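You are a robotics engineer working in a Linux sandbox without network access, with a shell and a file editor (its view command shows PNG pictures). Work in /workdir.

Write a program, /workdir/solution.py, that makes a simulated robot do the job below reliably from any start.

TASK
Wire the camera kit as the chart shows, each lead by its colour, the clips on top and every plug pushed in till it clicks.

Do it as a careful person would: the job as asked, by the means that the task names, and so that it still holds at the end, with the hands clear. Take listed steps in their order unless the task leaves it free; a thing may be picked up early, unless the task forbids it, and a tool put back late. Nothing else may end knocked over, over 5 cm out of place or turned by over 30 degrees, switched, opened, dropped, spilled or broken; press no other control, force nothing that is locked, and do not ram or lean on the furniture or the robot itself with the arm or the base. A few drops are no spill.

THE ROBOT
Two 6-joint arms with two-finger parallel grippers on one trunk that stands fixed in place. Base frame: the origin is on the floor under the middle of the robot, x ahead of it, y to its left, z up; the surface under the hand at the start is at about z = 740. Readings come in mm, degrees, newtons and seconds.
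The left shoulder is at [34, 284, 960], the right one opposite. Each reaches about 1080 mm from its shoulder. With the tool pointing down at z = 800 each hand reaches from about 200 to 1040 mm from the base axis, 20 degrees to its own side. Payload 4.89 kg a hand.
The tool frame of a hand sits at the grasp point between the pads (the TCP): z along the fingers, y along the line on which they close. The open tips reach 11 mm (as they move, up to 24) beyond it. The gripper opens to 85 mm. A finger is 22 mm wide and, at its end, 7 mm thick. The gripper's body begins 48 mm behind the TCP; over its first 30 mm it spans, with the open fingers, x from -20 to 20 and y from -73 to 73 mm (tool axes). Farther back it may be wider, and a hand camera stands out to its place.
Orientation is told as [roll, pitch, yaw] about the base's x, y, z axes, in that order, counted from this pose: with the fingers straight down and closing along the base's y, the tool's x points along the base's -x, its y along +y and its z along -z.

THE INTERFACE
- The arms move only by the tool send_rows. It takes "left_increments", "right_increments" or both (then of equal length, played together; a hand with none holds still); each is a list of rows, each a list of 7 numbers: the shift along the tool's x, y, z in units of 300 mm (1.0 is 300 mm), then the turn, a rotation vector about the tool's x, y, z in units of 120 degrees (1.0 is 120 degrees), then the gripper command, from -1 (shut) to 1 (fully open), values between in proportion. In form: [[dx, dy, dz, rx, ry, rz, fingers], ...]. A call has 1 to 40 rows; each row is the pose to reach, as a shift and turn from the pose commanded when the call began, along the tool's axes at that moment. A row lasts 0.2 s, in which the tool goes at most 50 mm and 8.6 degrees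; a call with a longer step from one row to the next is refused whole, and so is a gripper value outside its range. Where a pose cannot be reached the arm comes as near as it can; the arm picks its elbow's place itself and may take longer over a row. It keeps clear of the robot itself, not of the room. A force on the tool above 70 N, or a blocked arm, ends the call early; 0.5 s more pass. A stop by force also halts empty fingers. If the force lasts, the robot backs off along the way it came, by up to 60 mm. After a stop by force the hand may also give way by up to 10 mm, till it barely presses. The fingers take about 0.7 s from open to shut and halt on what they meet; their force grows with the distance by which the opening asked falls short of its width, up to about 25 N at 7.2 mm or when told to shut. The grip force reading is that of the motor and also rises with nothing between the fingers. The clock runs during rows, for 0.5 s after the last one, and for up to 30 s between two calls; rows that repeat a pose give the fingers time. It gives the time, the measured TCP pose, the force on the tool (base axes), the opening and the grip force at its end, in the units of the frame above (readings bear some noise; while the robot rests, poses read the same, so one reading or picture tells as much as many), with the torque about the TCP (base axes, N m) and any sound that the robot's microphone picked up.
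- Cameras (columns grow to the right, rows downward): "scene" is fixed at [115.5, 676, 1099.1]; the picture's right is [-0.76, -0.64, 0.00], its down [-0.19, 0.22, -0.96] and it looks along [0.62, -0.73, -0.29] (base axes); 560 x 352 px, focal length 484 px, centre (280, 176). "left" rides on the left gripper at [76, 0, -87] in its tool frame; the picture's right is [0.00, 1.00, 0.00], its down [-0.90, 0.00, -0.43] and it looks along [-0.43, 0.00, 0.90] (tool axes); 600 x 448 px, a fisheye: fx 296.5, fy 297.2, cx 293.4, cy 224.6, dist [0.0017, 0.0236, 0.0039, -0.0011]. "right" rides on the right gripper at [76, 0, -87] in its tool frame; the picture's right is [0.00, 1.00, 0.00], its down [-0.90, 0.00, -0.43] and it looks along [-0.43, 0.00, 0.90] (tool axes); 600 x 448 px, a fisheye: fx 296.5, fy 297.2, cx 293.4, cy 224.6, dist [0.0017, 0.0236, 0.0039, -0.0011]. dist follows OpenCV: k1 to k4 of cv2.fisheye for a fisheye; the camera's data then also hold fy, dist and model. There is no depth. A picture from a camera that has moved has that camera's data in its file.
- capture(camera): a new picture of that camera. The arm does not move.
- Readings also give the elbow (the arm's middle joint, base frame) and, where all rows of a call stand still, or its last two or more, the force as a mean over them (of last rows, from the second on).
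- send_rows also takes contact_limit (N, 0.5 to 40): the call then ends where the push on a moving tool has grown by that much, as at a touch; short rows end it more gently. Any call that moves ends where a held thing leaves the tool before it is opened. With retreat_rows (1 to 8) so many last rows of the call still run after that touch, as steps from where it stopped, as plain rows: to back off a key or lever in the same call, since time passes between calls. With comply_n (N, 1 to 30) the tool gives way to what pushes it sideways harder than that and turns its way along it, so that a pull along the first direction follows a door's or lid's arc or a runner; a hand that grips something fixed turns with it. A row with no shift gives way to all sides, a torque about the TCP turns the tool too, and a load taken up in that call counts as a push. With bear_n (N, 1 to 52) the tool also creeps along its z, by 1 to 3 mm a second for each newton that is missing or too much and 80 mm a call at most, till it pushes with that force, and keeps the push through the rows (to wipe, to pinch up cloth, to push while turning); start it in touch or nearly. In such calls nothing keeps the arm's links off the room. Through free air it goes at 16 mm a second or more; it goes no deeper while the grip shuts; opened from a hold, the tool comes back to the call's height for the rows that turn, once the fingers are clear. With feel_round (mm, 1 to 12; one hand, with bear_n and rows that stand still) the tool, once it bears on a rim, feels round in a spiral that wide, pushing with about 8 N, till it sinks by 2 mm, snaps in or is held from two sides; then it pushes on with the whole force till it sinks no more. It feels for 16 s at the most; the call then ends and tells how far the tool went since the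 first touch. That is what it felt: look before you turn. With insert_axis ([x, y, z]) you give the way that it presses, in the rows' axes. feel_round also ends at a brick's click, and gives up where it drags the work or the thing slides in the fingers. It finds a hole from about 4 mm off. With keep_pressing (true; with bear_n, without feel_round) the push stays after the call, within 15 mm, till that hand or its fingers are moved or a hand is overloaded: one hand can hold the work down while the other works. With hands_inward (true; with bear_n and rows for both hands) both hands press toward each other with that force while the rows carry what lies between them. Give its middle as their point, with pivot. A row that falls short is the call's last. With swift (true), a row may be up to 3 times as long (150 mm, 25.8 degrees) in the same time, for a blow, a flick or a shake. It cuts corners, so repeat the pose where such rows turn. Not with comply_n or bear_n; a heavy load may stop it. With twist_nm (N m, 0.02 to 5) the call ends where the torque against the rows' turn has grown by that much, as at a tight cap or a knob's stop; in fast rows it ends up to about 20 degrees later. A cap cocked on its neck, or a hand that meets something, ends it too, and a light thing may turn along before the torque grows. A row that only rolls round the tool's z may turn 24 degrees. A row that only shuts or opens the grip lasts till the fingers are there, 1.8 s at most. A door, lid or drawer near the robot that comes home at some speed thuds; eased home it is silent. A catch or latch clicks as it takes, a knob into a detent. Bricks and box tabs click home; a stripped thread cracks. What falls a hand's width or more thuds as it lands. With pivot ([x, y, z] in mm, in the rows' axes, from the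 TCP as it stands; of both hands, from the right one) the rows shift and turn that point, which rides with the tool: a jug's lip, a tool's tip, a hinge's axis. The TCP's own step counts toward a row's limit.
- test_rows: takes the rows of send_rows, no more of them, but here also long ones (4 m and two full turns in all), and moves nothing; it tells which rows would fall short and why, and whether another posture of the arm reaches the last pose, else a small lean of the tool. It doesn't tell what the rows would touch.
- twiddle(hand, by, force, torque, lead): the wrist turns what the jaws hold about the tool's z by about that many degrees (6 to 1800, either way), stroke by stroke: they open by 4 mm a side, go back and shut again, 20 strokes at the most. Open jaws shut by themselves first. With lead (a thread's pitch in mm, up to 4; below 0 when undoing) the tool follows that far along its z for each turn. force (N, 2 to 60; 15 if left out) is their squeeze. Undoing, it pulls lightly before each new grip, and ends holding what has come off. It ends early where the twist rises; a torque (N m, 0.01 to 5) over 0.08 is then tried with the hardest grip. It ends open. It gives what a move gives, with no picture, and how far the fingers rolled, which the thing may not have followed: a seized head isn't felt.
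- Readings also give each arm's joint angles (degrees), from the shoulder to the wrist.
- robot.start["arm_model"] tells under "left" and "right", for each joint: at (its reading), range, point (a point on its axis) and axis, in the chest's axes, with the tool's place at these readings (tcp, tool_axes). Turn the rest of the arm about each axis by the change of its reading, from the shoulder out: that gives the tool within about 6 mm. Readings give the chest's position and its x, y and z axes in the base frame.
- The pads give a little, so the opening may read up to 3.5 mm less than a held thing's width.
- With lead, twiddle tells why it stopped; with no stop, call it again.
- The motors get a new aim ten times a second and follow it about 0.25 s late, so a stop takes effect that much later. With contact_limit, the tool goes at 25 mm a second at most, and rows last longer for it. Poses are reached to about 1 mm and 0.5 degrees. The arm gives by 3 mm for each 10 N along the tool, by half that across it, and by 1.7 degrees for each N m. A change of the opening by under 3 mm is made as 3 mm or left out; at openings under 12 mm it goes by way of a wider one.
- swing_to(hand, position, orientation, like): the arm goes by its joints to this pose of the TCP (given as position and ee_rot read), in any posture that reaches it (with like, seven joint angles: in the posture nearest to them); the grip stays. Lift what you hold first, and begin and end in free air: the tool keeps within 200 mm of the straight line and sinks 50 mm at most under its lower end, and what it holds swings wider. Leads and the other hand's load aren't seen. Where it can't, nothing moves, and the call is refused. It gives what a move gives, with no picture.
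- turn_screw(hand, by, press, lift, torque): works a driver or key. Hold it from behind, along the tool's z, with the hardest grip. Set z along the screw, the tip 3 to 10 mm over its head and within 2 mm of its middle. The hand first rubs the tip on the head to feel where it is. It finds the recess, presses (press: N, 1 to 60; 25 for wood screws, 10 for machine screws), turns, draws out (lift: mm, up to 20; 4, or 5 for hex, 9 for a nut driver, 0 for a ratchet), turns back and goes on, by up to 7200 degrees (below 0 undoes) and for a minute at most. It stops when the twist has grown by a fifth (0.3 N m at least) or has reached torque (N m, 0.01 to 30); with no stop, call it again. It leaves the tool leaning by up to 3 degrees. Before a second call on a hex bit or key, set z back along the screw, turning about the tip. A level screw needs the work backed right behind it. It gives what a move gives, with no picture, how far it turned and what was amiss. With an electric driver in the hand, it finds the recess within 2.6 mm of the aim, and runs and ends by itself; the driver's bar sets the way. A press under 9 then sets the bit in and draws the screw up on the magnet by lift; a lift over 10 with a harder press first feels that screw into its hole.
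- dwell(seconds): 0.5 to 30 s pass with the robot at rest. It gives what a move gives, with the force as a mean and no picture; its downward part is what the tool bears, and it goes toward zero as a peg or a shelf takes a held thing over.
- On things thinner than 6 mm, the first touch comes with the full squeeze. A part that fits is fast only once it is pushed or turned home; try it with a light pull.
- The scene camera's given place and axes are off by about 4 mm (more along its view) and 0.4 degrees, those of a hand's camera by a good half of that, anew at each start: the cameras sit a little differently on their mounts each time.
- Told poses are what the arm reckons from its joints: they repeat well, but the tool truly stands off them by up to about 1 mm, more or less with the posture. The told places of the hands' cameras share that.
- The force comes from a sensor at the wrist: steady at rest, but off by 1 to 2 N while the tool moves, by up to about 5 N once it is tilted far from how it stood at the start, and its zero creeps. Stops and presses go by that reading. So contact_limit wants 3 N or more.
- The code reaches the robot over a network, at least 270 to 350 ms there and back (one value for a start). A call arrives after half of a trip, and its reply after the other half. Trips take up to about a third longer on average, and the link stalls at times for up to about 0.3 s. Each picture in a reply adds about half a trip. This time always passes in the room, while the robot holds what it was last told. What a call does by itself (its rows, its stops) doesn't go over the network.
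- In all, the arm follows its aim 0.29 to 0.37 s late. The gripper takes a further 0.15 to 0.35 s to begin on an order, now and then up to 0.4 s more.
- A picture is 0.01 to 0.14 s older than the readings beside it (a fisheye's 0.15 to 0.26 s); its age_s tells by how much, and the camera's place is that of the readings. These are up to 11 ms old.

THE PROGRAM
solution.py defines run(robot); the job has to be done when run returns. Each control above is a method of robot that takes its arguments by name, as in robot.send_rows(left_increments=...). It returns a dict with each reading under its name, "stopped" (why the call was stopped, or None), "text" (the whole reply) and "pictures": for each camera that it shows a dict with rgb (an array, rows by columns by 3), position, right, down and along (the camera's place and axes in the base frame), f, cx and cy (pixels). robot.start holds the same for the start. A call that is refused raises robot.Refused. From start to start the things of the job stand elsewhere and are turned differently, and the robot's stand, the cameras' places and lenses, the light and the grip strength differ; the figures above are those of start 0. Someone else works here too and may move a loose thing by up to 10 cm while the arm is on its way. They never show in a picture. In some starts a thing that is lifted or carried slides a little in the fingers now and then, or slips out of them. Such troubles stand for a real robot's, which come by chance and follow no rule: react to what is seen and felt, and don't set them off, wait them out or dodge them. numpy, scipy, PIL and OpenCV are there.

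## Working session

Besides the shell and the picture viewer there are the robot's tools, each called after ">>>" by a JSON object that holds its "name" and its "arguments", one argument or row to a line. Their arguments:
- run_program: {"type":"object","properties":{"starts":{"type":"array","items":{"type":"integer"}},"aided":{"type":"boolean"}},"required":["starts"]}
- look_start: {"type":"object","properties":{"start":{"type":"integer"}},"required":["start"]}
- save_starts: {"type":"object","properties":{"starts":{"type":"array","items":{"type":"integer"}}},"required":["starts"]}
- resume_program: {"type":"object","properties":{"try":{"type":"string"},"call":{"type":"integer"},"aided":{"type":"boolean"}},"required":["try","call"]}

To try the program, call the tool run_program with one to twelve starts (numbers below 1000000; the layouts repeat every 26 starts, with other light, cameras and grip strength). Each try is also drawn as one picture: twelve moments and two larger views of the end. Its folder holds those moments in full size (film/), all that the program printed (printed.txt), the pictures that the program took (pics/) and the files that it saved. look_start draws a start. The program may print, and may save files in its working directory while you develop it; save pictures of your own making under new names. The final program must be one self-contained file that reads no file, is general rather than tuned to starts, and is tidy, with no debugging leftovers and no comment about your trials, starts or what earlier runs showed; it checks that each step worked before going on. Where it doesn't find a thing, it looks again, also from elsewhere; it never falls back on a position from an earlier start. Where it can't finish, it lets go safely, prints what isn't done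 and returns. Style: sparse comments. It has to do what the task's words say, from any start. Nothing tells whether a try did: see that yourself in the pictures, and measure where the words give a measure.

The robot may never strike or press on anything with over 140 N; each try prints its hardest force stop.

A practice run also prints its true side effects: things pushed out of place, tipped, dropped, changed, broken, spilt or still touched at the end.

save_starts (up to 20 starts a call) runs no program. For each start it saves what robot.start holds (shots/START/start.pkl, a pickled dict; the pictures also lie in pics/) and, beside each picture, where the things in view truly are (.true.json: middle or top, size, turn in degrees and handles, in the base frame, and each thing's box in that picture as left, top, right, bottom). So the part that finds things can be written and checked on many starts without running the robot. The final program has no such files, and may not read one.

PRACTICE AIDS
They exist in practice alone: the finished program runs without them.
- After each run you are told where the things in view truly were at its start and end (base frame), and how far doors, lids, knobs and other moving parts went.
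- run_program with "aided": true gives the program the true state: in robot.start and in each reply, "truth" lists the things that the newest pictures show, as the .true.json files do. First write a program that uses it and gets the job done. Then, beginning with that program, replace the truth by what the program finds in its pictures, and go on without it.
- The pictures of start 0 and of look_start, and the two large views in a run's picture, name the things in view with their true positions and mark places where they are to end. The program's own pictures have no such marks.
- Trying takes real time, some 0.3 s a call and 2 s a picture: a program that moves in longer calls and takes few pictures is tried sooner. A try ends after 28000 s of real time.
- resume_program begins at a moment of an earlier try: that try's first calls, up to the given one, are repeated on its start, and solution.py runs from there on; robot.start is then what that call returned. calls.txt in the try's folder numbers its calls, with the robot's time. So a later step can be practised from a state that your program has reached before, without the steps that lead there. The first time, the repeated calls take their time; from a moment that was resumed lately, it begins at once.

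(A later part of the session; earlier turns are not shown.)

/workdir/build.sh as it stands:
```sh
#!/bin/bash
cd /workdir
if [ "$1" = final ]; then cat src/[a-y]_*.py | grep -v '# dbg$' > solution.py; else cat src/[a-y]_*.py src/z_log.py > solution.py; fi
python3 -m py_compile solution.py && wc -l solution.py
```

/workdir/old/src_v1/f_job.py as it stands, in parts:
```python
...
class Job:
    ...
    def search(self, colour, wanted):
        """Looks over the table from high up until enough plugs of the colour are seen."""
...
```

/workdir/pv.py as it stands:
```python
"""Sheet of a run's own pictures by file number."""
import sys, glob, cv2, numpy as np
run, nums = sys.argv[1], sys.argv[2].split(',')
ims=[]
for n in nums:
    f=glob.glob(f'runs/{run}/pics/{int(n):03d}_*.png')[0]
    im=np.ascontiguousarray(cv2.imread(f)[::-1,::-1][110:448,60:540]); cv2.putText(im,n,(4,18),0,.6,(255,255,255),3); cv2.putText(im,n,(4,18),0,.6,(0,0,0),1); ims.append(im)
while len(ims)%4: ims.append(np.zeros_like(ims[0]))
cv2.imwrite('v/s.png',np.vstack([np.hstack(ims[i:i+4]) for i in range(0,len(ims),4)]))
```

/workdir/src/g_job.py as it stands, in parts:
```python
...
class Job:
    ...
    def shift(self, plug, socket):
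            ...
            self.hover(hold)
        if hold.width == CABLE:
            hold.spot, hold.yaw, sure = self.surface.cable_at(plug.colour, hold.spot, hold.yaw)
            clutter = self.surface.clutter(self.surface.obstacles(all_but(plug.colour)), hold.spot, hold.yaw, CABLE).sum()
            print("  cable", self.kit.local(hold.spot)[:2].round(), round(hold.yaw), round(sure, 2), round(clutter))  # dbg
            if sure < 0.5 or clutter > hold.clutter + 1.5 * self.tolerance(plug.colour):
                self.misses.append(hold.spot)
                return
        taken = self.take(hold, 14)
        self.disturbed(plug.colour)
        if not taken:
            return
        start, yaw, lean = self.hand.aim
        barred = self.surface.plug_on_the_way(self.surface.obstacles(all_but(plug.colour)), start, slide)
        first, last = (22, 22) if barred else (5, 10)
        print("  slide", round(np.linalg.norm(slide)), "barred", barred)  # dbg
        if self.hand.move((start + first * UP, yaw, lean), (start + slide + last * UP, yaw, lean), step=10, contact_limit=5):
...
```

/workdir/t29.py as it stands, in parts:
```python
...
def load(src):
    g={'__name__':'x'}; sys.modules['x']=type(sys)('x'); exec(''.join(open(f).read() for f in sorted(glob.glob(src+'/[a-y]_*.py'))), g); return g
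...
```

```bash
cd /workdir && python - <<'E'
import glob,re,pickle,numpy as np
rows=[]
for f in sorted(glob.glob('runs/0[23]*/say.txt')):
    if int(f[5:8])<26: continue
    L=open(f).read().split('\n')
    try: st,log=pickle.load(open(f.replace('say.txt','log.pkl'),'rb'))
    except Exception: log=None
    for i,l in enumerate(L):
        m=re.match(r'\[(\d+)\]\s+(take|no hold) (\S+) (\S+)',l)
        if m:
            h,w=float(m[3]),float(m[4])
            prev=[x for x in L[max(0,i-3):i] if 'pull plan' in x]
            if h>5.6:
                n=int(m[1]); F=''
                if log:
                    r=log[n-1][2]; side='left' if 'left_increments' in log[n-1][1] else 'right'
                    F=(r[side+'_force'], r.get('stopped') and r['stopped'][:30])
                rows.append((h,f[5:17],m[2],w,'shift' if prev else 'connect', re.search(r'back (\S+)',prev[-1])[1] if prev else '',F))
for r in sorted(rows): print(r)
E
sed -n 348,368p src/g_job.py
```

```text
(5.8, '027_start86/', 'take', 14.1, 'connect', '', ([0.6, 0.8, 0.0], None))
(5.8, '038_start197', 'take', 14.0, 'connect', '', ([1.0, -0.1, 1.0], None))
(5.9, '027_start62/', 'take', 13.9, 'connect', '', ([1.6, 0.7, 2.6], None))
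(6.0, '035_start120', 'take', 13.9, 'connect', '', ([0.0, -0.1, 0.0], None))
(6.2, '028_start108', 'take', 13.9, 'connect', '', ([0.4, 0.4, 3.1], None))
(6.2, '028_start109', 'take', 14.1, 'shift', '14', ([0.4, -0.6, 2.1], None))
(6.5, '034_start136', 'take', 14.1, 'shift', '14', ([0.4, 0.5, 2.0], None))
(6.9, '034_start138', 'take', 14.1, 'shift', '-22', ([0.0, 0.5, 0.5], None))
(6.9, '034_start152', 'take', 14.0, 'connect', '', ([0.0, 0.0, 2.6], None))
(7.0, '028_start110', 'take', 13.9, 'shift', '14', ([2.2, 0.0, 4.2], None))
(7.6, '028_start112', 'no hold', 3.1, 'shift', '14', ([-0.4, 0.4, 5.1], None))
(7.6, '028_start112', 'take', 3.1, 'shift', '14', ([-0.4, 0.4, 5.1], None))
(9.4, '034_start116', 'take', 14.1, 'shift', '14', ([-0.3, 0.5, 1.9], None))
(9.6, '028_start112', 'take', 14.0, 'shift', '-22', ([0.4, -0.3, 1.2], None))
(10.0, '027_start64/', 'take', 14.1, 'shift', '14', ([0.9, 0.1, 1.2], None))
(10.4, '027_start86/', 'take', 14.1, 'shift', '-22', ([-0.7, 0.1, -0.2], None))
(10.6, '027_start79/', 'no hold', 0.0, 'shift', '-15', ([1.1, 0.6, 2.8], None))
(10.6, '027_start79/', 'take', 0.0, 'shift', '-15', ([1.1, 0.6, 2.8], None))
(11.4, '035_start119', 'no hold', 20.4, 'connect', '', ([-0.6, 0.6, 0.6], 'stopped in row 4 (left hand): '))
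(11.4, '035_start124', 'no hold', 0.0, 'shift', '-15', ([-0.7, -0.5, 2.4], None))
(11.4, '035_start124', 'take', 0.0, 'shift', '-15', ([-0.7, -0.5, 2.4], None))
(12.1, '034_start147', 'no hold', 0.0, 'shift', '-22', ([3.7, 0.3, 3.4], None))
(12.1, '034_start147', 'take', 0.0, 'shift', '-22', ([3.7, 0.3, 3.4], None))
(12.2, '034_start147', 'no hold', 0.0, 'shift', '-8', ([-0.3, -0.8, 1.4], None))
(12.2, '034_start147', 'take', 0.0, 'shift', '-8', ([-0.3, -0.8, 1.4], None))
(12.2, '038_start197', 'no hold', 1.5, 'shift', '-22', ([3.1, -0.6, 2.1], None))
(12.2, '038_start197', 'take', 1.5, 'shift', '-22', ([3.1, -0.6, 2.1], None))
(12.4, '034_start138', 'no hold', 0.0, 'shift', '-22', ([-1.5, -0.9, 4.8], None))
(12.4, '034_start138', 'take', 0.0, 'shift', '-22', ([-1.5, -0.9, 4.8], None))
(13.2, '035_start127', 'no hold', 3.6, 'shift', '-15', ([0.8, -0.3, 0.5], None))
(13.2, '035_start127', 'take', 3.6, 'shift', '-15', ([0.8, -0.3, 0.5], None))

    def take(self, hold, highest):
        """Sets the fingertips down at a hold and shuts them if they get low enough; whether they hold a thing of the right width."""
        hand, (low, yaw, lean) = self.hand, hold.stop()
        hand.opening = opening_for(hold.width)
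        hand.move((at_height(low, HOVER - 25), yaw, lean), (low + 20 * UP, yaw, lean), step=28)
        touched = not hand.move((low + (CABLE + 0.6 if hold.raised else -5) * UP, yaw, lean), step=4, contact_limit=5)
        height = hand.position[2] - low[2]
        if height < highest:
            if touched:
                hand.move((low + (height + 0.8 * (height < 5)) * UP, yaw, lean))
            hand.grip(0.0)
            print("  take", round(height, 1), hand.width)  # dbg
            if hold.fits(hand.width):
                self.misses.clear()
                return True
        print("  no hold", round(height, 1), hand.width)  # dbg
        self.misses.append(hold.spot)
        hand.let_go(NARROW)
        return False
```

```bash
cd /workdir && sed -i 's/taken = self.take(hold, 14)/taken = self.take(hold, 10)/' src/g_job.py && ./build.sh final && diff old/final_v12.py solution.py
```

```text
1476 solution.py
1248c1248
<         taken = self.take(hold, 14)
---
>         taken = self.take(hold, 10)
```

>>> {"name": "run_program", "arguments": {
  "starts": [327,353,251,268,254,283,235,262,237,238,239,241]
}}

```text
start 327: the program ran to its end; ended at 663 s after 298 calls; force stops 0; side effects: none; picture: runs/045_start327/film.png
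truly, at the start (base frame, mm): red lead middle [534.0, 100.0, 744.0]; red plug middle [624.0, 220.0, 747.0], turned -57.0 degrees; red plug middle [668.0, 105.0, 747.0], turned -60.0 degrees; yellow lead middle [577.0, 261.0, 743.0]; yellow plug middle [662.0, 367.0, 746.0], turned -70.0 degrees; yellow plug middle [728.0, 254.0, 746.0], turned -66.0 degrees; green lead middle [598.0, 110.0, 745.0]; green plug middle [742.0, 132.0, 746.0], turned -102.0 degrees; green plug middle [701.0, 18.0, 747.0], turned -106.0 degrees; blue lead middle [654.0, 66.0, 743.0]; blue plug middle [798.0, 61.0, 746.0], turned -119.0 degrees; blue plug middle [734.0, -51.0, 746.0], turned -114.0 degrees; black lead middle [708.0, -314.0, 743.0]; black plug middle [825.0, -234.0, 746.0], turned -83.0 degrees; black plug middle [841.0, -361.0, 746.0], turned -83.0 degrees
truly, at the end (base frame, mm): red lead middle [711.0, 282.0, 755.0]; red plug middle [819.0, 440.0, 766.0], turned -90.0 degrees; red plug middle [819.0, 145.0, 766.0], turned -90.0 degrees; yellow lead middle [708.0, 258.0, 751.0]; yellow plug middle [819.0, 335.0, 766.0], turned -90.0 degrees; yellow plug middle [818.0, 116.0, 765.0], turned -90.0 degrees; green lead middle [704.0, 175.0, 752.0]; green plug middle [819.0, 230.0, 766.0], turned -90.0 degrees; green plug middle [819.0, 58.0, 766.0], turned -90.0 degrees; blue lead middle [692.0, -43.0, 750.0]; blue plug middle [819.0, 27.0, 766.0], turned -90.0 degrees; blue plug middle [819.0, -105.0, 766.0], turned -90.0 degrees; black lead middle [707.0, -149.0, 752.0]; black plug middle [817.0, -8.0, 766.0], turned -90.0 degrees; black plug middle [817.0, -292.0, 766.0], turned -90.0 degrees

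start 353: the program ran to its end; ended at 1211 s after 589 calls; force stops 0; side effects: none; picture: runs/045_start353/film.png
truly, at the start (base frame, mm): red lead middle [534.0, 100.0, 744.0]; red plug middle [624.0, 220.0, 747.0], turned -57.0 degrees; red plug middle [668.0, 105.0, 747.0], turned -60.0 degrees; yellow lead middle [577.0, 261.0, 743.0]; yellow plug middle [662.0, 367.0, 746.0], turned -70.0 degrees; yellow plug middle [728.0, 254.0, 746.0], turned -66.0 degrees; green lead middle [598.0, 110.0, 745.0]; green plug middle [742.0, 132.0, 746.0], turned -102.0 degrees; green plug middle [701.0, 18.0, 747.0], turned -106.0 degrees; blue lead middle [654.0, 66.0, 743.0]; blue plug middle [798.0, 61.0, 746.0], turned -119.0 degrees; blue plug middle [734.0, -51.0, 746.0], turned -114.0 degrees; black lead middle [708.0, -314.0, 743.0]; black plug middle [825.0, -234.0, 746.0], turned -83.0 degrees; black plug middle [841.0, -361.0, 746.0], turned -83.0 degrees
truly, at the end (base frame, mm): red lead middle [710.0, 284.0, 754.0]; red plug middle [819.0, 440.0, 766.0], turned -90.0 degrees; red plug middle [819.0, 145.0, 766.0], turned -90.0 degrees; yellow lead middle [707.0, 255.0, 751.0]; yellow plug middle [819.0, 335.0, 766.0], turned -90.0 degrees; yellow plug middle [818.0, 116.0, 766.0], turned -90.0 degrees; green lead middle [696.0, 157.0, 750.0]; green plug middle [819.0, 230.0, 766.0], turned -90.0 degrees; green plug middle [819.0, 58.0, 766.0], turned -90.0 degrees; blue lead middle [692.0, -33.0, 750.0]; blue plug middle [819.0, 27.0, 766.0], turned -90.0 degrees; blue plug middle [819.0, -105.0, 766.0], turned -90.0 degrees; black lead middle [707.0, -149.0, 751.0]; black plug middle [817.0, -8.0, 766.0], turned -90.0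 degrees; black plug middle [817.0, -292.0, 765.0], turned -90.0 degrees

start 251: the program ran to its end; ended at 619 s after 278 calls; force stops 0; side effects: none; picture: runs/045_start251/film.png
truly, at the start (base frame, mm): red lead middle [584.0, 157.0, 743.0]; red plug middle [727.0, 169.0, 746.0], turned -112.0 degrees; red plug middle [680.0, 50.0, 746.0], turned -112.0 degrees; yellow lead middle [643.0, 325.0, 743.0]; yellow plug middle [748.0, 422.0, 746.0], turned -74.0 degrees; yellow plug middle [784.0, 300.0, 746.0], turned -74.0 degrees; green lead middle [656.0, 115.0, 743.0]; green plug middle [799.0, 135.0, 746.0], turned -110.0 degrees; green plug middle [756.0, 15.0, 746.0], turned -110.0 degrees; blue lead middle [572.0, -155.0, 743.0]; blue plug middle [700.0, -82.0, 746.0], turned -88.0 degrees; blue plug middle [699.0, -223.0, 751.0], turned -89.0 degrees; black lead middle [635.0, -262.0, 744.0]; black plug middle [775.0, -271.0, 746.0], turned -120.0 degrees; black plug middle [712.0, -382.0, 746.0], turned -121.0 degrees
truly, at the end (base frame, mm): red lead middle [711.0, 232.0, 753.0]; red plug middle [819.0, 390.0, 766.0], turned -90.0 degrees; red plug middle [818.0, 95.0, 766.0], turned -90.0 degrees; yellow lead middle [702.0, 198.0, 752.0]; yellow plug middle [818.0, 285.0, 766.0], turned -90.0 degrees; yellow plug middle [818.0, 66.0, 766.0], turned -90.0 degrees; green lead middle [694.0, 98.0, 749.0]; green plug middle [818.0, 180.0, 765.0], turned -90.0 degrees; green plug middle [818.0, 8.0, 766.0], turned -90.0 degrees; blue lead middle [692.0, -83.0, 750.0]; blue plug middle [818.0, -23.0, 766.0], turned -90.0 degrees; blue plug middle [818.0, -155.0, 766.0], turned -90.0 degrees; black lead middle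 [707.0, -200.0, 752.0]; black plug middle [817.0, -58.0, 766.0], turned -90.0 degrees; black plug middle [817.0, -342.0, 766.0], turned -90.0 degrees

start 268: the program ran to its end; ended at 682 s after 309 calls; force stops 0; side effects: none; picture: runs/045_start268/film.png
truly, at the start (base frame, mm): red lead middle [662.0, 49.0, 747.0]; red plug middle [799.0, 109.0, 746.0], turned -100.0 degrees; red plug middle [776.0, -17.0, 746.0], turned -100.0 degrees; yellow lead middle [523.0, 125.0, 744.0]; yellow plug middle [621.0, 245.0, 746.0], turned -60.0 degrees; yellow plug middle [654.0, 116.0, 746.0], turned -62.0 degrees; green lead middle [558.0, -12.0, 743.0]; green plug middle [665.0, 40.0, 747.0], turned -101.0 degrees; green plug middle [703.0, -72.0, 746.0], turned -89.0 degrees; blue lead middle [660.0, -245.0, 744.0]; blue plug middle [751.0, -135.0, 746.0], turned -66.0 degrees; blue plug middle [803.0, -252.0, 746.0], turned -66.0 degrees; black lead middle [596.0, -312.0, 743.0]; black plug middle [715.0, -235.0, 746.0], turned -84.0 degrees; black plug middle [728.0, -363.0, 746.0], turned -84.0 degrees
truly, at the end (base frame, mm): red lead middle [711.0, 185.0, 751.0]; red plug middle [819.0, 340.0, 766.0], turned -90.0 degrees; red plug middle [819.0, 45.0, 766.0], turned -90.0 degrees; yellow lead middle [697.0, 127.0, 752.0]; yellow plug middle [819.0, 235.0, 766.0], turned -90.0 degrees; yellow plug middle [818.0, 16.0, 766.0], turned -90.0 degrees; green lead middle [693.0, 42.0, 750.0]; green plug middle [819.0, 130.0, 766.0], turned -90.0 degrees; green plug middle [819.0, -42.0, 766.0], turned -90.0 degrees; blue lead middle [692.0, -135.0, 750.0]; blue plug middle [818.0, -73.0, 766.0], turned -90.0 degrees;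 blue plug middle [819.0, -205.0, 766.0], turned -90.0 degrees; black lead middle [707.0, -250.0, 752.0]; black plug middle [817.0, -108.0, 766.0], turned -90.0 degrees; black plug middle [817.0, -392.0, 766.0], turned -90.0 degrees

start 254: the program ran to its end; ended at 643 s after 286 calls; force stops 0; side effects: none; picture: runs/045_start254/film.png
truly, at the start (base frame, mm): red lead middle [643.0, 142.0, 743.0]; red plug middle [784.0, 168.0, 746.0], turned -106.0 degrees; red plug middle [748.0, 45.0, 746.0], turned -106.0 degrees; yellow lead middle [687.0, 447.0, 743.0]; yellow plug middle [829.0, 433.0, 746.0], turned -122.0 degrees; yellow plug middle [762.0, 325.0, 746.0], turned -122.0 degrees; green lead middle [645.0, 45.0, 744.0]; green plug middle [779.0, 97.0, 746.0], turned -95.0 degrees; green plug middle [767.0, -30.0, 746.0], turned -95.0 degrees; blue lead middle [637.0, -198.0, 743.0]; blue plug middle [720.0, -81.0, 746.0], turned -62.0 degrees; blue plug middle [781.0, -194.0, 746.0], turned -62.0 degrees; black lead middle [670.0, -419.0, 743.0]; black plug middle [749.0, -302.0, 746.0], turned -61.0 degrees; black plug middle [811.0, -414.0, 746.0], turned -61.0 degrees
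truly, at the end (base frame, mm): red lead middle [762.0, 232.0, 753.0]; red plug middle [869.0, 390.0, 766.0], turned -90.0 degrees; red plug middle [869.0, 95.0, 766.0], turned -90.0 degrees; yellow lead middle [751.0, 196.0, 753.0]; yellow plug middle [869.0, 285.0, 766.0], turned -90.0 degrees; yellow plug middle [868.0, 66.0, 766.0], turned -90.0 degrees; green lead middle [743.0, 96.0, 750.0]; green plug middle [869.0, 180.0, 766.0], turned -90.0 degrees; green plug middle [868.0, 8.0, 766.0], turned -90.0 degrees; blue lead middle [742.0, -85.0, 750.0]; blue plug middle [869.0, -23.0, 766.0], turned -90.0 degrees; blue plug middle [869.0, -155.0, 766.0], turned -90.0 degrees; black lead middle [757.0, -198.0, 752.0]; black plug middle [867.0, -58.0, 766.0], turned -90.0 degrees; black plug middle [867.0, -342.0, 766.0], turned -90.0 degrees

start 283: the program ran to its end; ended at 757 s after 330 calls; force stops 0; side effects: none; picture: runs/045_start283/film.png
truly, at the start (base frame, mm): red lead middle [653.0, 58.0, 744.0]; red plug middle [763.0, 148.0, 746.0], turned -78.0 degrees; red plug middle [793.0, 23.0, 746.0], turned -77.0 degrees; yellow lead middle [776.0, 495.0, 743.0]; yellow plug middle [919.0, 480.0, 746.0], turned -123.0 degrees; yellow plug middle [850.0, 372.0, 746.0], turned -123.0 degrees; green lead middle [674.0, 40.0, 743.0]; green plug middle [826.0, 75.0, 746.0], turned -101.0 degrees; green plug middle [772.0, -48.0, 746.0], turned -95.0 degrees; blue lead middle [550.0, -60.0, 745.0]; blue plug middle [674.0, 14.0, 748.0], turned -84.0 degrees; blue plug middle [681.0, -119.0, 746.0], turned -88.0 degrees; black lead middle [575.0, -260.0, 743.0]; black plug middle [683.0, -169.0, 746.0], turned -77.0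 degrees; black plug middle [713.0, -293.0, 746.0], turned -77.0 degrees
truly, at the end (base frame, mm): red lead middle [759.0, 241.0, 754.0]; red plug middle [868.0, 390.0, 766.0], turned -90.0 degrees; red plug middle [869.0, 95.0, 766.0], turned -90.0 degrees; yellow lead middle [748.0, 180.0, 753.0]; yellow plug middle [868.0, 285.0, 766.0], turned -90.0 degrees; yellow plug middle [868.0, 66.0, 766.0], turned -90.0 degrees; green lead middle [763.0, 140.0, 762.0]; green plug middle [869.0, 180.0, 766.0], turned -90.0 degrees; green plug middle [868.0, 8.0, 766.0], turned -90.0 degrees; blue lead middle [741.0, -90.0, 750.0]; blue plug middle [868.0, -23.0, 766.0], turned -90.0 degrees; blue plug middle [869.0, -155.0, 766.0], turned -90.0 degrees; black lead middle [757.0, -200.0, 751.0]; black plug middle [867.0, -58.0, 766.0], turned -90.0 degrees; black plug middle [867.0, -342.0, 766.0], turned -90.0 degrees

start 235: the program ran to its end; ended at 659 s after 291 calls; force stops 0; side effects: none; picture: runs/045_start235/film.png
truly, at the start (base frame, mm): red lead middle [535.0, 192.0, 744.0]; red plug middle [646.0, 285.0, 747.0], turned -76.0 degrees; red plug middle [674.0, 154.0, 746.0], turned -79.0 degrees; yellow lead middle [610.0, 435.0, 743.0]; yellow plug middle [746.0, 479.0, 746.0], turned -99.0 degrees; yellow plug middle [726.0, 352.0, 746.0], turned -99.0 degrees; green lead middle [595.0, 193.0, 744.0]; green plug middle [738.0, 176.0, 746.0], turned -125.0 degrees; green plug middle [666.0, 69.0, 747.0], turned -122.0 degrees; blue lead middle [562.0, -20.0, 744.0]; blue plug middle [699.0, -23.0, 746.0], turned -121.0 degrees; blue plug middle [643.0, -149.0, 746.0], turned -124.0 degrees; black lead middle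 [505.0, -150.0, 743.0]; black plug middle [602.0, -27.0, 746.0], turned -54.0 degrees; black plug middle [643.0, -192.0, 746.0], turned -81.0 degrees
truly, at the end (base frame, mm): red lead middle [660.0, 337.0, 753.0]; red plug middle [769.0, 490.0, 766.0], turned -90.0 degrees; red plug middle [768.0, 195.0, 766.0], turned -90.0 degrees; yellow lead middle [654.0, 301.0, 752.0]; yellow plug middle [768.0, 385.0, 766.0], turned -90.0 degrees; yellow plug middle [768.0, 166.0, 766.0], turned -90.0 degrees; green lead middle [643.0, 190.0, 751.0]; green plug middle [769.0, 280.0, 766.0], turned -90.0 degrees; green plug middle [769.0, 108.0, 766.0], turned -90.0 degrees; blue lead middle [641.0, 12.0, 751.0]; blue plug middle [768.0, 77.0, 766.0], turned -90.0 degrees; blue plug middle [769.0, -55.0, 766.0], turned -90.0 degrees; black lead middle [657.0, -100.0, 750.0]; black plug middle [767.0, 42.0, 766.0], turned -90.0 degrees; black plug middle [767.0, -242.0, 766.0], turned -90.0 degrees

start 262: the program ran to its end; ended at 727 s after 337 calls; force stops 0; side effects: none; picture: runs/045_start262/film.png
truly, at the start (base frame, mm): red lead middle [528.0, 233.0, 744.0]; red plug middle [671.0, 234.0, 746.0], turned -116.0 degrees; red plug middle [615.0, 119.0, 747.0], turned -116.0 degrees; yellow lead middle [582.0, 363.0, 743.0]; yellow plug middle [714.0, 419.0, 746.0], turned -94.0 degrees; yellow plug middle [705.0, 291.0, 746.0], turned -94.0 degrees; green lead middle [595.0, 157.0, 743.0]; green plug middle [737.0, 176.0, 746.0], turned -109.0 degrees; green plug middle [696.0, 55.0, 746.0], turned -109.0 degrees; blue lead middle [479.0, -130.0, 743.0]; blue plug middle [547.0, -4.0, 746.0], turned -55.0 degrees; blue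 plug middle [620.0, -109.0, 746.0], turned -56.0 degrees; black lead middle [462.0, -235.0, 744.0]; black plug middle [591.0, -177.0, 747.0], turned -90.0 degrees; black plug middle [586.0, -306.0, 746.0], turned -96.0 degrees
truly, at the end (base frame, mm): red lead middle [660.0, 234.0, 755.0]; red plug middle [768.0, 390.0, 766.0], turned -90.0 degrees; red plug middle [768.0, 95.0, 766.0], turned -90.0 degrees; yellow lead middle [652.0, 195.0, 753.0]; yellow plug middle [768.0, 285.0, 766.0], turned -90.0 degrees; yellow plug middle [768.0, 66.0, 766.0], turned -89.0 degrees; green lead middle [643.0, 97.0, 750.0]; green plug middle [768.0, 180.0, 766.0], turned -90.0 degrees; green plug middle [769.0, 8.0, 766.0], turned -90.0 degrees; blue lead middle [641.0, -85.0, 751.0]; blue plug middle [769.0, -23.0, 766.0], turned -90.0 degrees; blue plug middle [769.0, -155.0, 766.0], turned -90.0 degrees; black lead middle [657.0, -201.0, 750.0]; black plug middle [767.0, -58.0, 765.0], turned -90.0 degrees; black plug middle [767.0, -342.0, 766.0], turned -90.0 degrees

start 237: the program ran to its end; ended at 636 s after 278 calls; force stops 0; side effects: none; picture: runs/045_start237/film.png
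truly, at the start (base frame, mm): red lead middle [572.0, 109.0, 744.0]; red plug middle [705.0, 190.0, 746.0], turned -81.0 degrees; red plug middle [694.0, 49.0, 746.0], turned -84.0 degrees; yellow lead middle [528.0, 427.0, 743.0]; yellow plug middle [662.0, 476.0, 746.0], turned -97.0 degrees; yellow plug middle [648.0, 349.0, 746.0], turned -97.0 degrees; green lead middle [621.0, 6.0, 744.0]; green plug middle [710.0, 116.0, 746.0], turned -69.0 degrees; green plug middle [765.0, 2.0, 746.0], turned -66.0 degrees; blue lead middle [622.0, -119.0, 743.0]; blue plug middle [740.0, -37.0, 747.0], turned -83.0 degrees; blue plug middle [758.0, -168.0, 746.0], turned -83.0 degrees; black lead middle [553.0, -111.0, 745.0]; black plug middle [694.0, -92.0, 747.0], turned -104.0 degrees; black plug middle [653.0, -210.0, 746.0], turned -109.0 degrees
truly, at the end (base frame, mm): red lead middle [710.0, 292.0, 750.0]; red plug middle [819.0, 440.0, 766.0], turned -90.0 degrees; red plug middle [818.0, 145.0, 766.0], turned -90.0 degrees; yellow lead middle [697.0, 223.0, 752.0]; yellow plug middle [819.0, 335.0, 766.0], turned -90.0 degrees; yellow plug middle [818.0, 116.0, 765.0], turned -90.0 degrees; green lead middle [697.0, 122.0, 751.0]; green plug middle [819.0, 230.0, 766.0], turned -90.0 degrees; green plug middle [819.0, 58.0, 766.0], turned -90.0 degrees; blue lead middle [693.0, -32.0, 750.0]; blue plug middle [819.0, 27.0, 766.0], turned -90.0 degrees; blue plug middle [819.0, -105.0, 766.0], turned -90.0 degrees; black lead middle [707.0, -150.0, 751.0]; black plug middle [817.0, -8.0, 766.0], turned -90.0 degrees; black plug middle [817.0, -292.0, 766.0], turned -90.0 degrees

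start 238: the program ran to its end; ended at 587 s after 261 calls; force stops 0; side effects: none; picture: runs/045_start238/film.png
truly, at the start (base frame, mm): red lead middle [668.0, 51.0, 744.0]; red plug middle [789.0, 128.0, 746.0], turned -84.0 degrees; red plug middle [802.0, 0.0, 746.0], turned -84.0 degrees; yellow lead middle [570.0, 165.0, 743.0]; yellow plug middle [673.0, 265.0, 746.0], turned -72.0 degrees; yellow plug middle [712.0, 143.0, 746.0], turned -72.0 degrees; green lead middle [579.0, -55.0, 743.0]; green plug middle [689.0, 36.0, 746.0], turned -77.0 degrees; green plug middle [718.0, -89.0, 746.0], turned -77.0 degrees; blue lead middle [656.0, -184.0, 743.0]; blue plug middle [792.0, -141.0, 746.0], turned -99.0 degrees; blue plug middle [772.0, -268.0, 746.0], turned -99.0 degrees; black lead middle [542.0, -213.0, 744.0]; black plug middle [684.0, -219.0, 746.0], turned -119.0 degrees; black plug middle [621.0, -330.0, 746.0], turned -119.0 degrees
truly, at the end (base frame, mm): red lead middle [716.0, 173.0, 756.0]; red plug middle [819.0, 340.0, 766.0], turned -90.0 degrees; red plug middle [819.0, 45.0, 766.0], turned -90.0 degrees; yellow lead middle [699.0, 142.0, 752.0]; yellow plug middle [819.0, 235.0, 766.0], turned -90.0 degrees; yellow plug middle [818.0, 16.0, 766.0], turned -90.0 degrees; green lead middle [701.0, 11.0, 752.0]; green plug middle [819.0, 130.0, 766.0], turned -90.0 degrees; green plug middle [819.0, -42.0, 766.0], turned -90.0 degrees; blue lead middle [694.0, -161.0, 751.0]; blue plug middle [819.0, -73.0, 766.0], turned -90.0 degrees; blue plug middle [819.0, -205.0, 766.0], turned -90.0 degrees; black lead middle [714.0, -230.0, 754.0]; black plug middle [817.0, -108.0, 766.0], turned -90.0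 degrees; black plug middle [817.0, -392.0, 766.0], turned -90.0 degrees

start 239: the program ran to its end; ended at 613 s after 274 calls; force stops 0; side effects: none; picture: runs/045_start239/film.png
truly, at the start (base frame, mm): red lead middle [609.0, 45.0, 744.0]; red plug middle [748.0, 83.0, 746.0], turned -100.0 degrees; red plug middle [723.0, -40.0, 746.0], turned -101.0 degrees; yellow lead middle [673.0, 314.0, 743.0]; yellow plug middle [816.0, 308.0, 746.0], turned -119.0 degrees; yellow plug middle [755.0, 196.0, 746.0], turned -119.0 degrees; green lead middle [680.0, 16.0, 743.0]; green plug middle [830.0, 61.0, 746.0], turned -97.0 degrees; green plug middle [782.0, -63.0, 746.0], turned -91.0 degrees; blue lead middle [635.0, -303.0, 743.0]; blue plug middle [737.0, -202.0, 746.0], turned -72.0 degrees; blue plug middle [776.0, -324.0, 746.0], turned -72.0 degrees; black lead middle [692.0, -474.0, 743.0]; black plug middle [789.0, -371.0, 746.0], turned -70.0 degrees; black plug middle [832.0, -491.0, 746.0], turned -70.0 degrees
truly, at the end (base frame, mm): red lead middle [763.0, 124.0, 755.0]; red plug middle [868.0, 290.0, 766.0], turned -90.0 degrees; red plug middle [869.0, -5.0, 766.0], turned -90.0 degrees; yellow lead middle [750.0, 92.0, 754.0]; yellow plug middle [869.0, 185.0, 766.0], turned -90.0 degrees; yellow plug middle [868.0, -34.0, 766.0], turned -90.0 degrees; green lead middle [743.0, -2.0, 750.0]; green plug middle [869.0, 80.0, 766.0], turned -90.0 degrees; green plug middle [869.0, -92.0, 766.0], turned -90.0 degrees; blue lead middle [742.0, -185.0, 750.0]; blue plug middle [869.0, -123.0, 766.0], turned -90.0 degrees; blue plug middle [869.0, -255.0, 766.0], turned -90.0 degrees; black lead middle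 [757.0, -300.0, 751.0]; black plug middle [867.0, -158.0, 766.0], turned -90.0 degrees; black plug middle [867.0, -442.0, 766.0], turned -90.0 degrees

start 241: the program ran to its end; ended at 753 s after 325 calls; force stops 0; side effects: none; picture: runs/045_start241/film.png
truly, at the start (base frame, mm): red lead middle [703.0, 214.0, 743.0]; red plug middle [842.0, 247.0, 746.0], turned -103.0 degrees; red plug middle [813.0, 122.0, 746.0], turned -103.0 degrees; yellow lead middle [662.0, 532.0, 743.0]; yellow plug middle [799.0, 575.0, 746.0], turned -99.0 degrees; yellow plug middle [779.0, 449.0, 746.0], turned -99.0 degrees; green lead middle [718.0, 116.0, 744.0]; green plug middle [840.0, 191.0, 746.0], turned -85.0 degrees; green plug middle [851.0, 64.0, 746.0], turned -85.0 degrees; blue lead middle [608.0, -52.0, 743.0]; blue plug middle [733.0, 18.0, 746.0], turned -87.0 degrees; blue plug middle [740.0, -110.0, 746.0], turned -87.0 degrees; black lead middle [595.0, -99.0, 744.0]; black plug middle [733.0, -65.0, 746.0], turned -101.0 degrees; black plug middle [707.0, -170.0, 746.0], turned -96.0 degrees
truly, at the end (base frame, mm): red lead middle [760.0, 343.0, 752.0]; red plug middle [869.0, 490.0, 766.0], turned -90.0 degrees; red plug middle [869.0, 195.0, 766.0], turned -90.0 degrees; yellow lead middle [749.0, 291.0, 753.0]; yellow plug middle [868.0, 385.0, 766.0], turned -90.0 degrees; yellow plug middle [868.0, 166.0, 766.0], turned -90.0 degrees; green lead middle [743.0, 197.0, 750.0]; green plug middle [869.0, 280.0, 766.0], turned -90.0 degrees; green plug middle [868.0, 108.0, 766.0], turned -90.0 degrees; blue lead middle [742.0, 17.0, 750.0]; blue plug middle [868.0, 77.0, 766.0], turned -90.0 degrees; blue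 plug middle [869.0, -55.0, 766.0], turned -90.0 degrees; black lead middle [757.0, -100.0, 751.0]; black plug middle [867.0, 42.0, 766.0], turned -90.0 degrees; black plug middle [867.0, -242.0, 766.0], turned -90.0 degrees
```

```bash
cd /workdir && cmp solution.py runs/045_start353/solution.py && cp solution.py old/final_v13.py; for d in runs/045_*; do echo -n "$d "; wc -c < $d/printed.txt; done; python - <<'E'
import glob
L=[l.split() for l in open('runs/045_start353/calls.txt')]
caps=[(int(l[0]),l[1]) for l in L if l[3]=='capture']
pics=sorted(p.split('/')[-1][:-4] for p in glob.glob('runs/045_start353/pics/*.png') if not p.split('/')[-1].startswith('000'))
print(len(caps),len(pics))
print(' '.join(f"{p}@{c}" for p,(c,t) in zip(pics,caps)))
E
```

```text
runs/045_start235 0
runs/045_start237 0
runs/045_start238 0
runs/045_start239 0
runs/045_start241 0
runs/045_start251 0
runs/045_start254 0
runs/045_start262 0
runs/045_start268 0
runs/045_start283 0
runs/045_start327 0
runs/045_start353 0
74 74
002_left@2 003_right@3 006_left@5 007_right@6 011_left@9 014_left@11 022_left@17 033_left@26 036_left@28 044_left@34 055_left@43 058_left@45 066_left@51 077_left@60 080_left@62 086_left@67 096_left@76 099_left@78 106_left@84 116_left@93 118_left@95 125_left@100 135_left@109 137_left@111 139_left@113 141_left@115 155_left@127 157_left@129 164_left@135 174_left@144 176_left@146 179_left@148 181_left@150 183_left@152 185_left@154 188_left@156 190_left@158 192_left@160 194_left@162 208_left@174 210_left@176 212_left@178 226_right@191 228_right@193 230_right@195 233_right@197 246_right@209 248_right@211 250_right@213 257_right@219 265_right@227 267_right@229 274_right@235 282_right@243 284_right@245 286_right@247 299_right@259 301_right@261 303_right@263 316_right@275 318_right@277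 320_right@279 409_left@364 411_left@366 413_left@368 426_left@380 428_left@382 433_left@387 527_left@477 529_left@479 531_left@481 543_left@493 545_left@495 551_left@500
```

View /workdir/runs/045_start353/film.png

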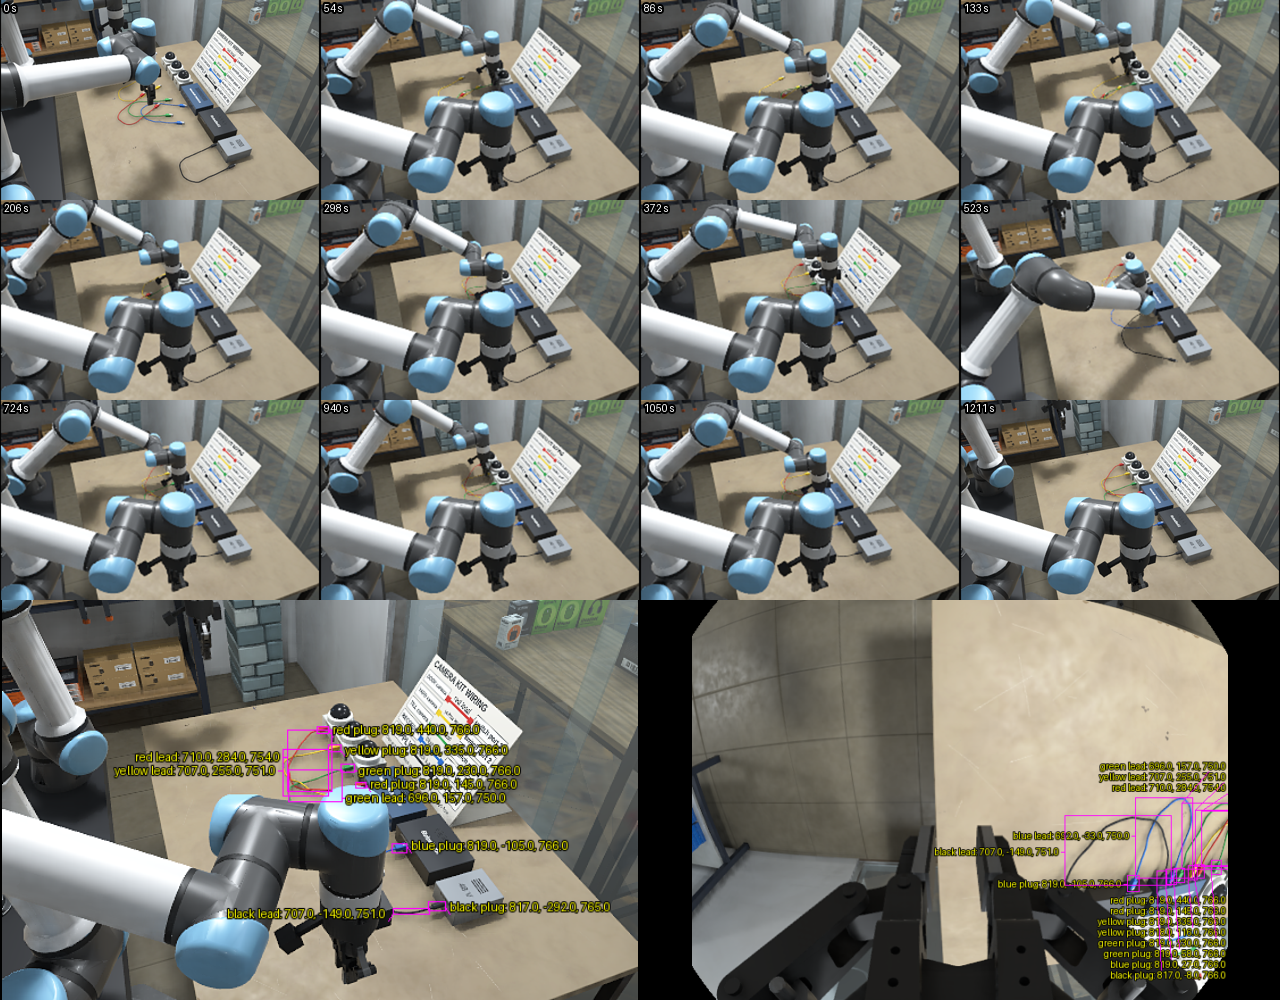

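```bash
cd /workdir && python pv.py 045_start353 155,164,174,265,409,411,413,426,428,433,527,529,531,543,545,551 && python - <<'E'
L=[l.split() for l in open('runs/045_start353/calls.txt')]
t=[0]+[float(l[1]) for l in L]
for a,b in ((279,366),(387,478),(500,589)):
    print(' '.join(f"{i}:{t[i]-t[i-1]:.1f}{'C' if L[i-1][3]=='capture' else ''}" for i in range(a,b+1))); print()
E
```

```text
279:0.3C 280:3.1 281:2.4 282:1.2 283:1.5 284:1.6 285:1.2 286:1.4 287:1.5 288:1.4 289:1.6 290:2.7 291:1.8 292:1.9 293:1.8 294:2.1 295:1.7 296:1.4 297:1.3 298:2.4 299:1.8 300:2.1 301:1.6 302:2.0 303:1.6 304:1.3 305:1.4 306:4.0 307:4.5 308:1.8 309:2.0 310:1.7 311:2.0 312:1.6 313:1.3 314:1.4 315:1.8 316:1.7 317:2.2 318:1.8 319:2.0 320:1.6 321:1.4 322:1.3 323:1.4 324:1.8 325:2.2 326:1.6 327:1.9 328:2.3 329:1.4 330:1.3 331:1.4 332:1.7 333:2.0 334:1.6 335:2.1 336:1.5 337:1.4 338:1.4 339:1.5 340:1.8 341:2.2 342:1.5 343:2.0 344:1.6 345:1.4 346:1.3 347:1.6 348:1.8 349:2.1 350:1.6 351:2.0 352:2.0 353:1.4 354:1.4 355:1.7 356:1.8 357:2.1 358:1.6 359:2.0 360:1.6 361:1.3 362:1.4 363:3.8 364:0.3C 365:3.6 366:0.3C

387:0.2C 388:1.9 389:2.6 390:2.4 391:1.1 392:2.0 393:1.4 394:1.3 395:1.8 396:1.8 397:2.1 398:1.8 399:2.0 400:1.6 401:1.3 402:1.4 403:1.7 404:1.8 405:2.0 406:1.8 407:1.9 408:1.6 409:1.4 410:1.3 411:1.2 412:1.8 413:2.1 414:1.6 415:1.6 416:1.3 417:1.4 418:1.4 419:1.7 420:2.2 421:1.6 422:2.0 423:1.5 424:1.4 425:1.4 426:1.1 427:1.8 428:2.0 429:1.5 430:2.0 431:1.6 432:1.3 433:1.4 434:1.7 435:1.7 436:2.2 437:1.8 438:2.0 439:1.5 440:1.4 441:1.3 442:1.6 443:1.8 444:2.1 445:1.8 446:1.9 447:2.1 448:1.3 449:1.4 450:1.6 451:1.7 452:2.2 453:1.7 454:2.0 455:2.3 456:1.4 457:1.3 458:2.8 459:3.2 460:1.8 461:2.0 462:1.7 463:2.0 464:1.6 465:1.4 466:1.3 467:2.4 468:1.8 469:1.9 470:1.8 471:2.1 472:1.5 473:1.4 474:1.4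 475:4.0 476:3.5 477:0.2C 478:4.3

500:0.3C 501:2.0 502:2.5 503:2.4 504:1.2 505:2.5 506:1.3 507:1.4 508:1.9 509:1.8 510:1.9 511:1.8 512:2.0 513:1.6 514:1.4 515:1.3 516:1.8 517:1.8 518:2.1 519:1.8 520:1.9 521:1.6 522:1.4 523:1.3 524:1.3 525:1.8 526:2.1 527:1.8 528:1.9 529:2.1 530:1.4 531:1.3 532:1.4 533:1.7 534:2.6 535:2.6 536:2.1 537:2.1 538:1.3 539:1.4 540:1.1 541:1.8 542:2.2 543:1.5 544:2.0 545:2.1 546:1.3 547:1.4 548:1.6 549:1.7 550:2.2 551:1.6 552:2.0 553:1.5 554:1.4 555:1.4 556:1.5 557:1.8 558:1.9 559:1.8 560:2.0 561:1.5 562:1.4 563:1.4 564:1.5 565:1.8 566:2.0 567:1.6 568:1.9 569:2.1 570:1.3 571:1.4 572:2.8 573:3.1 574:1.8 575:2.0 576:1.7 577:2.0 578:1.6 579:1.3 580:1.4 581:2.5 582:1.8 583:1.9 584:1.8 585:1.9 586:2.3 587:1.4 588:1.3 589:4.0
```

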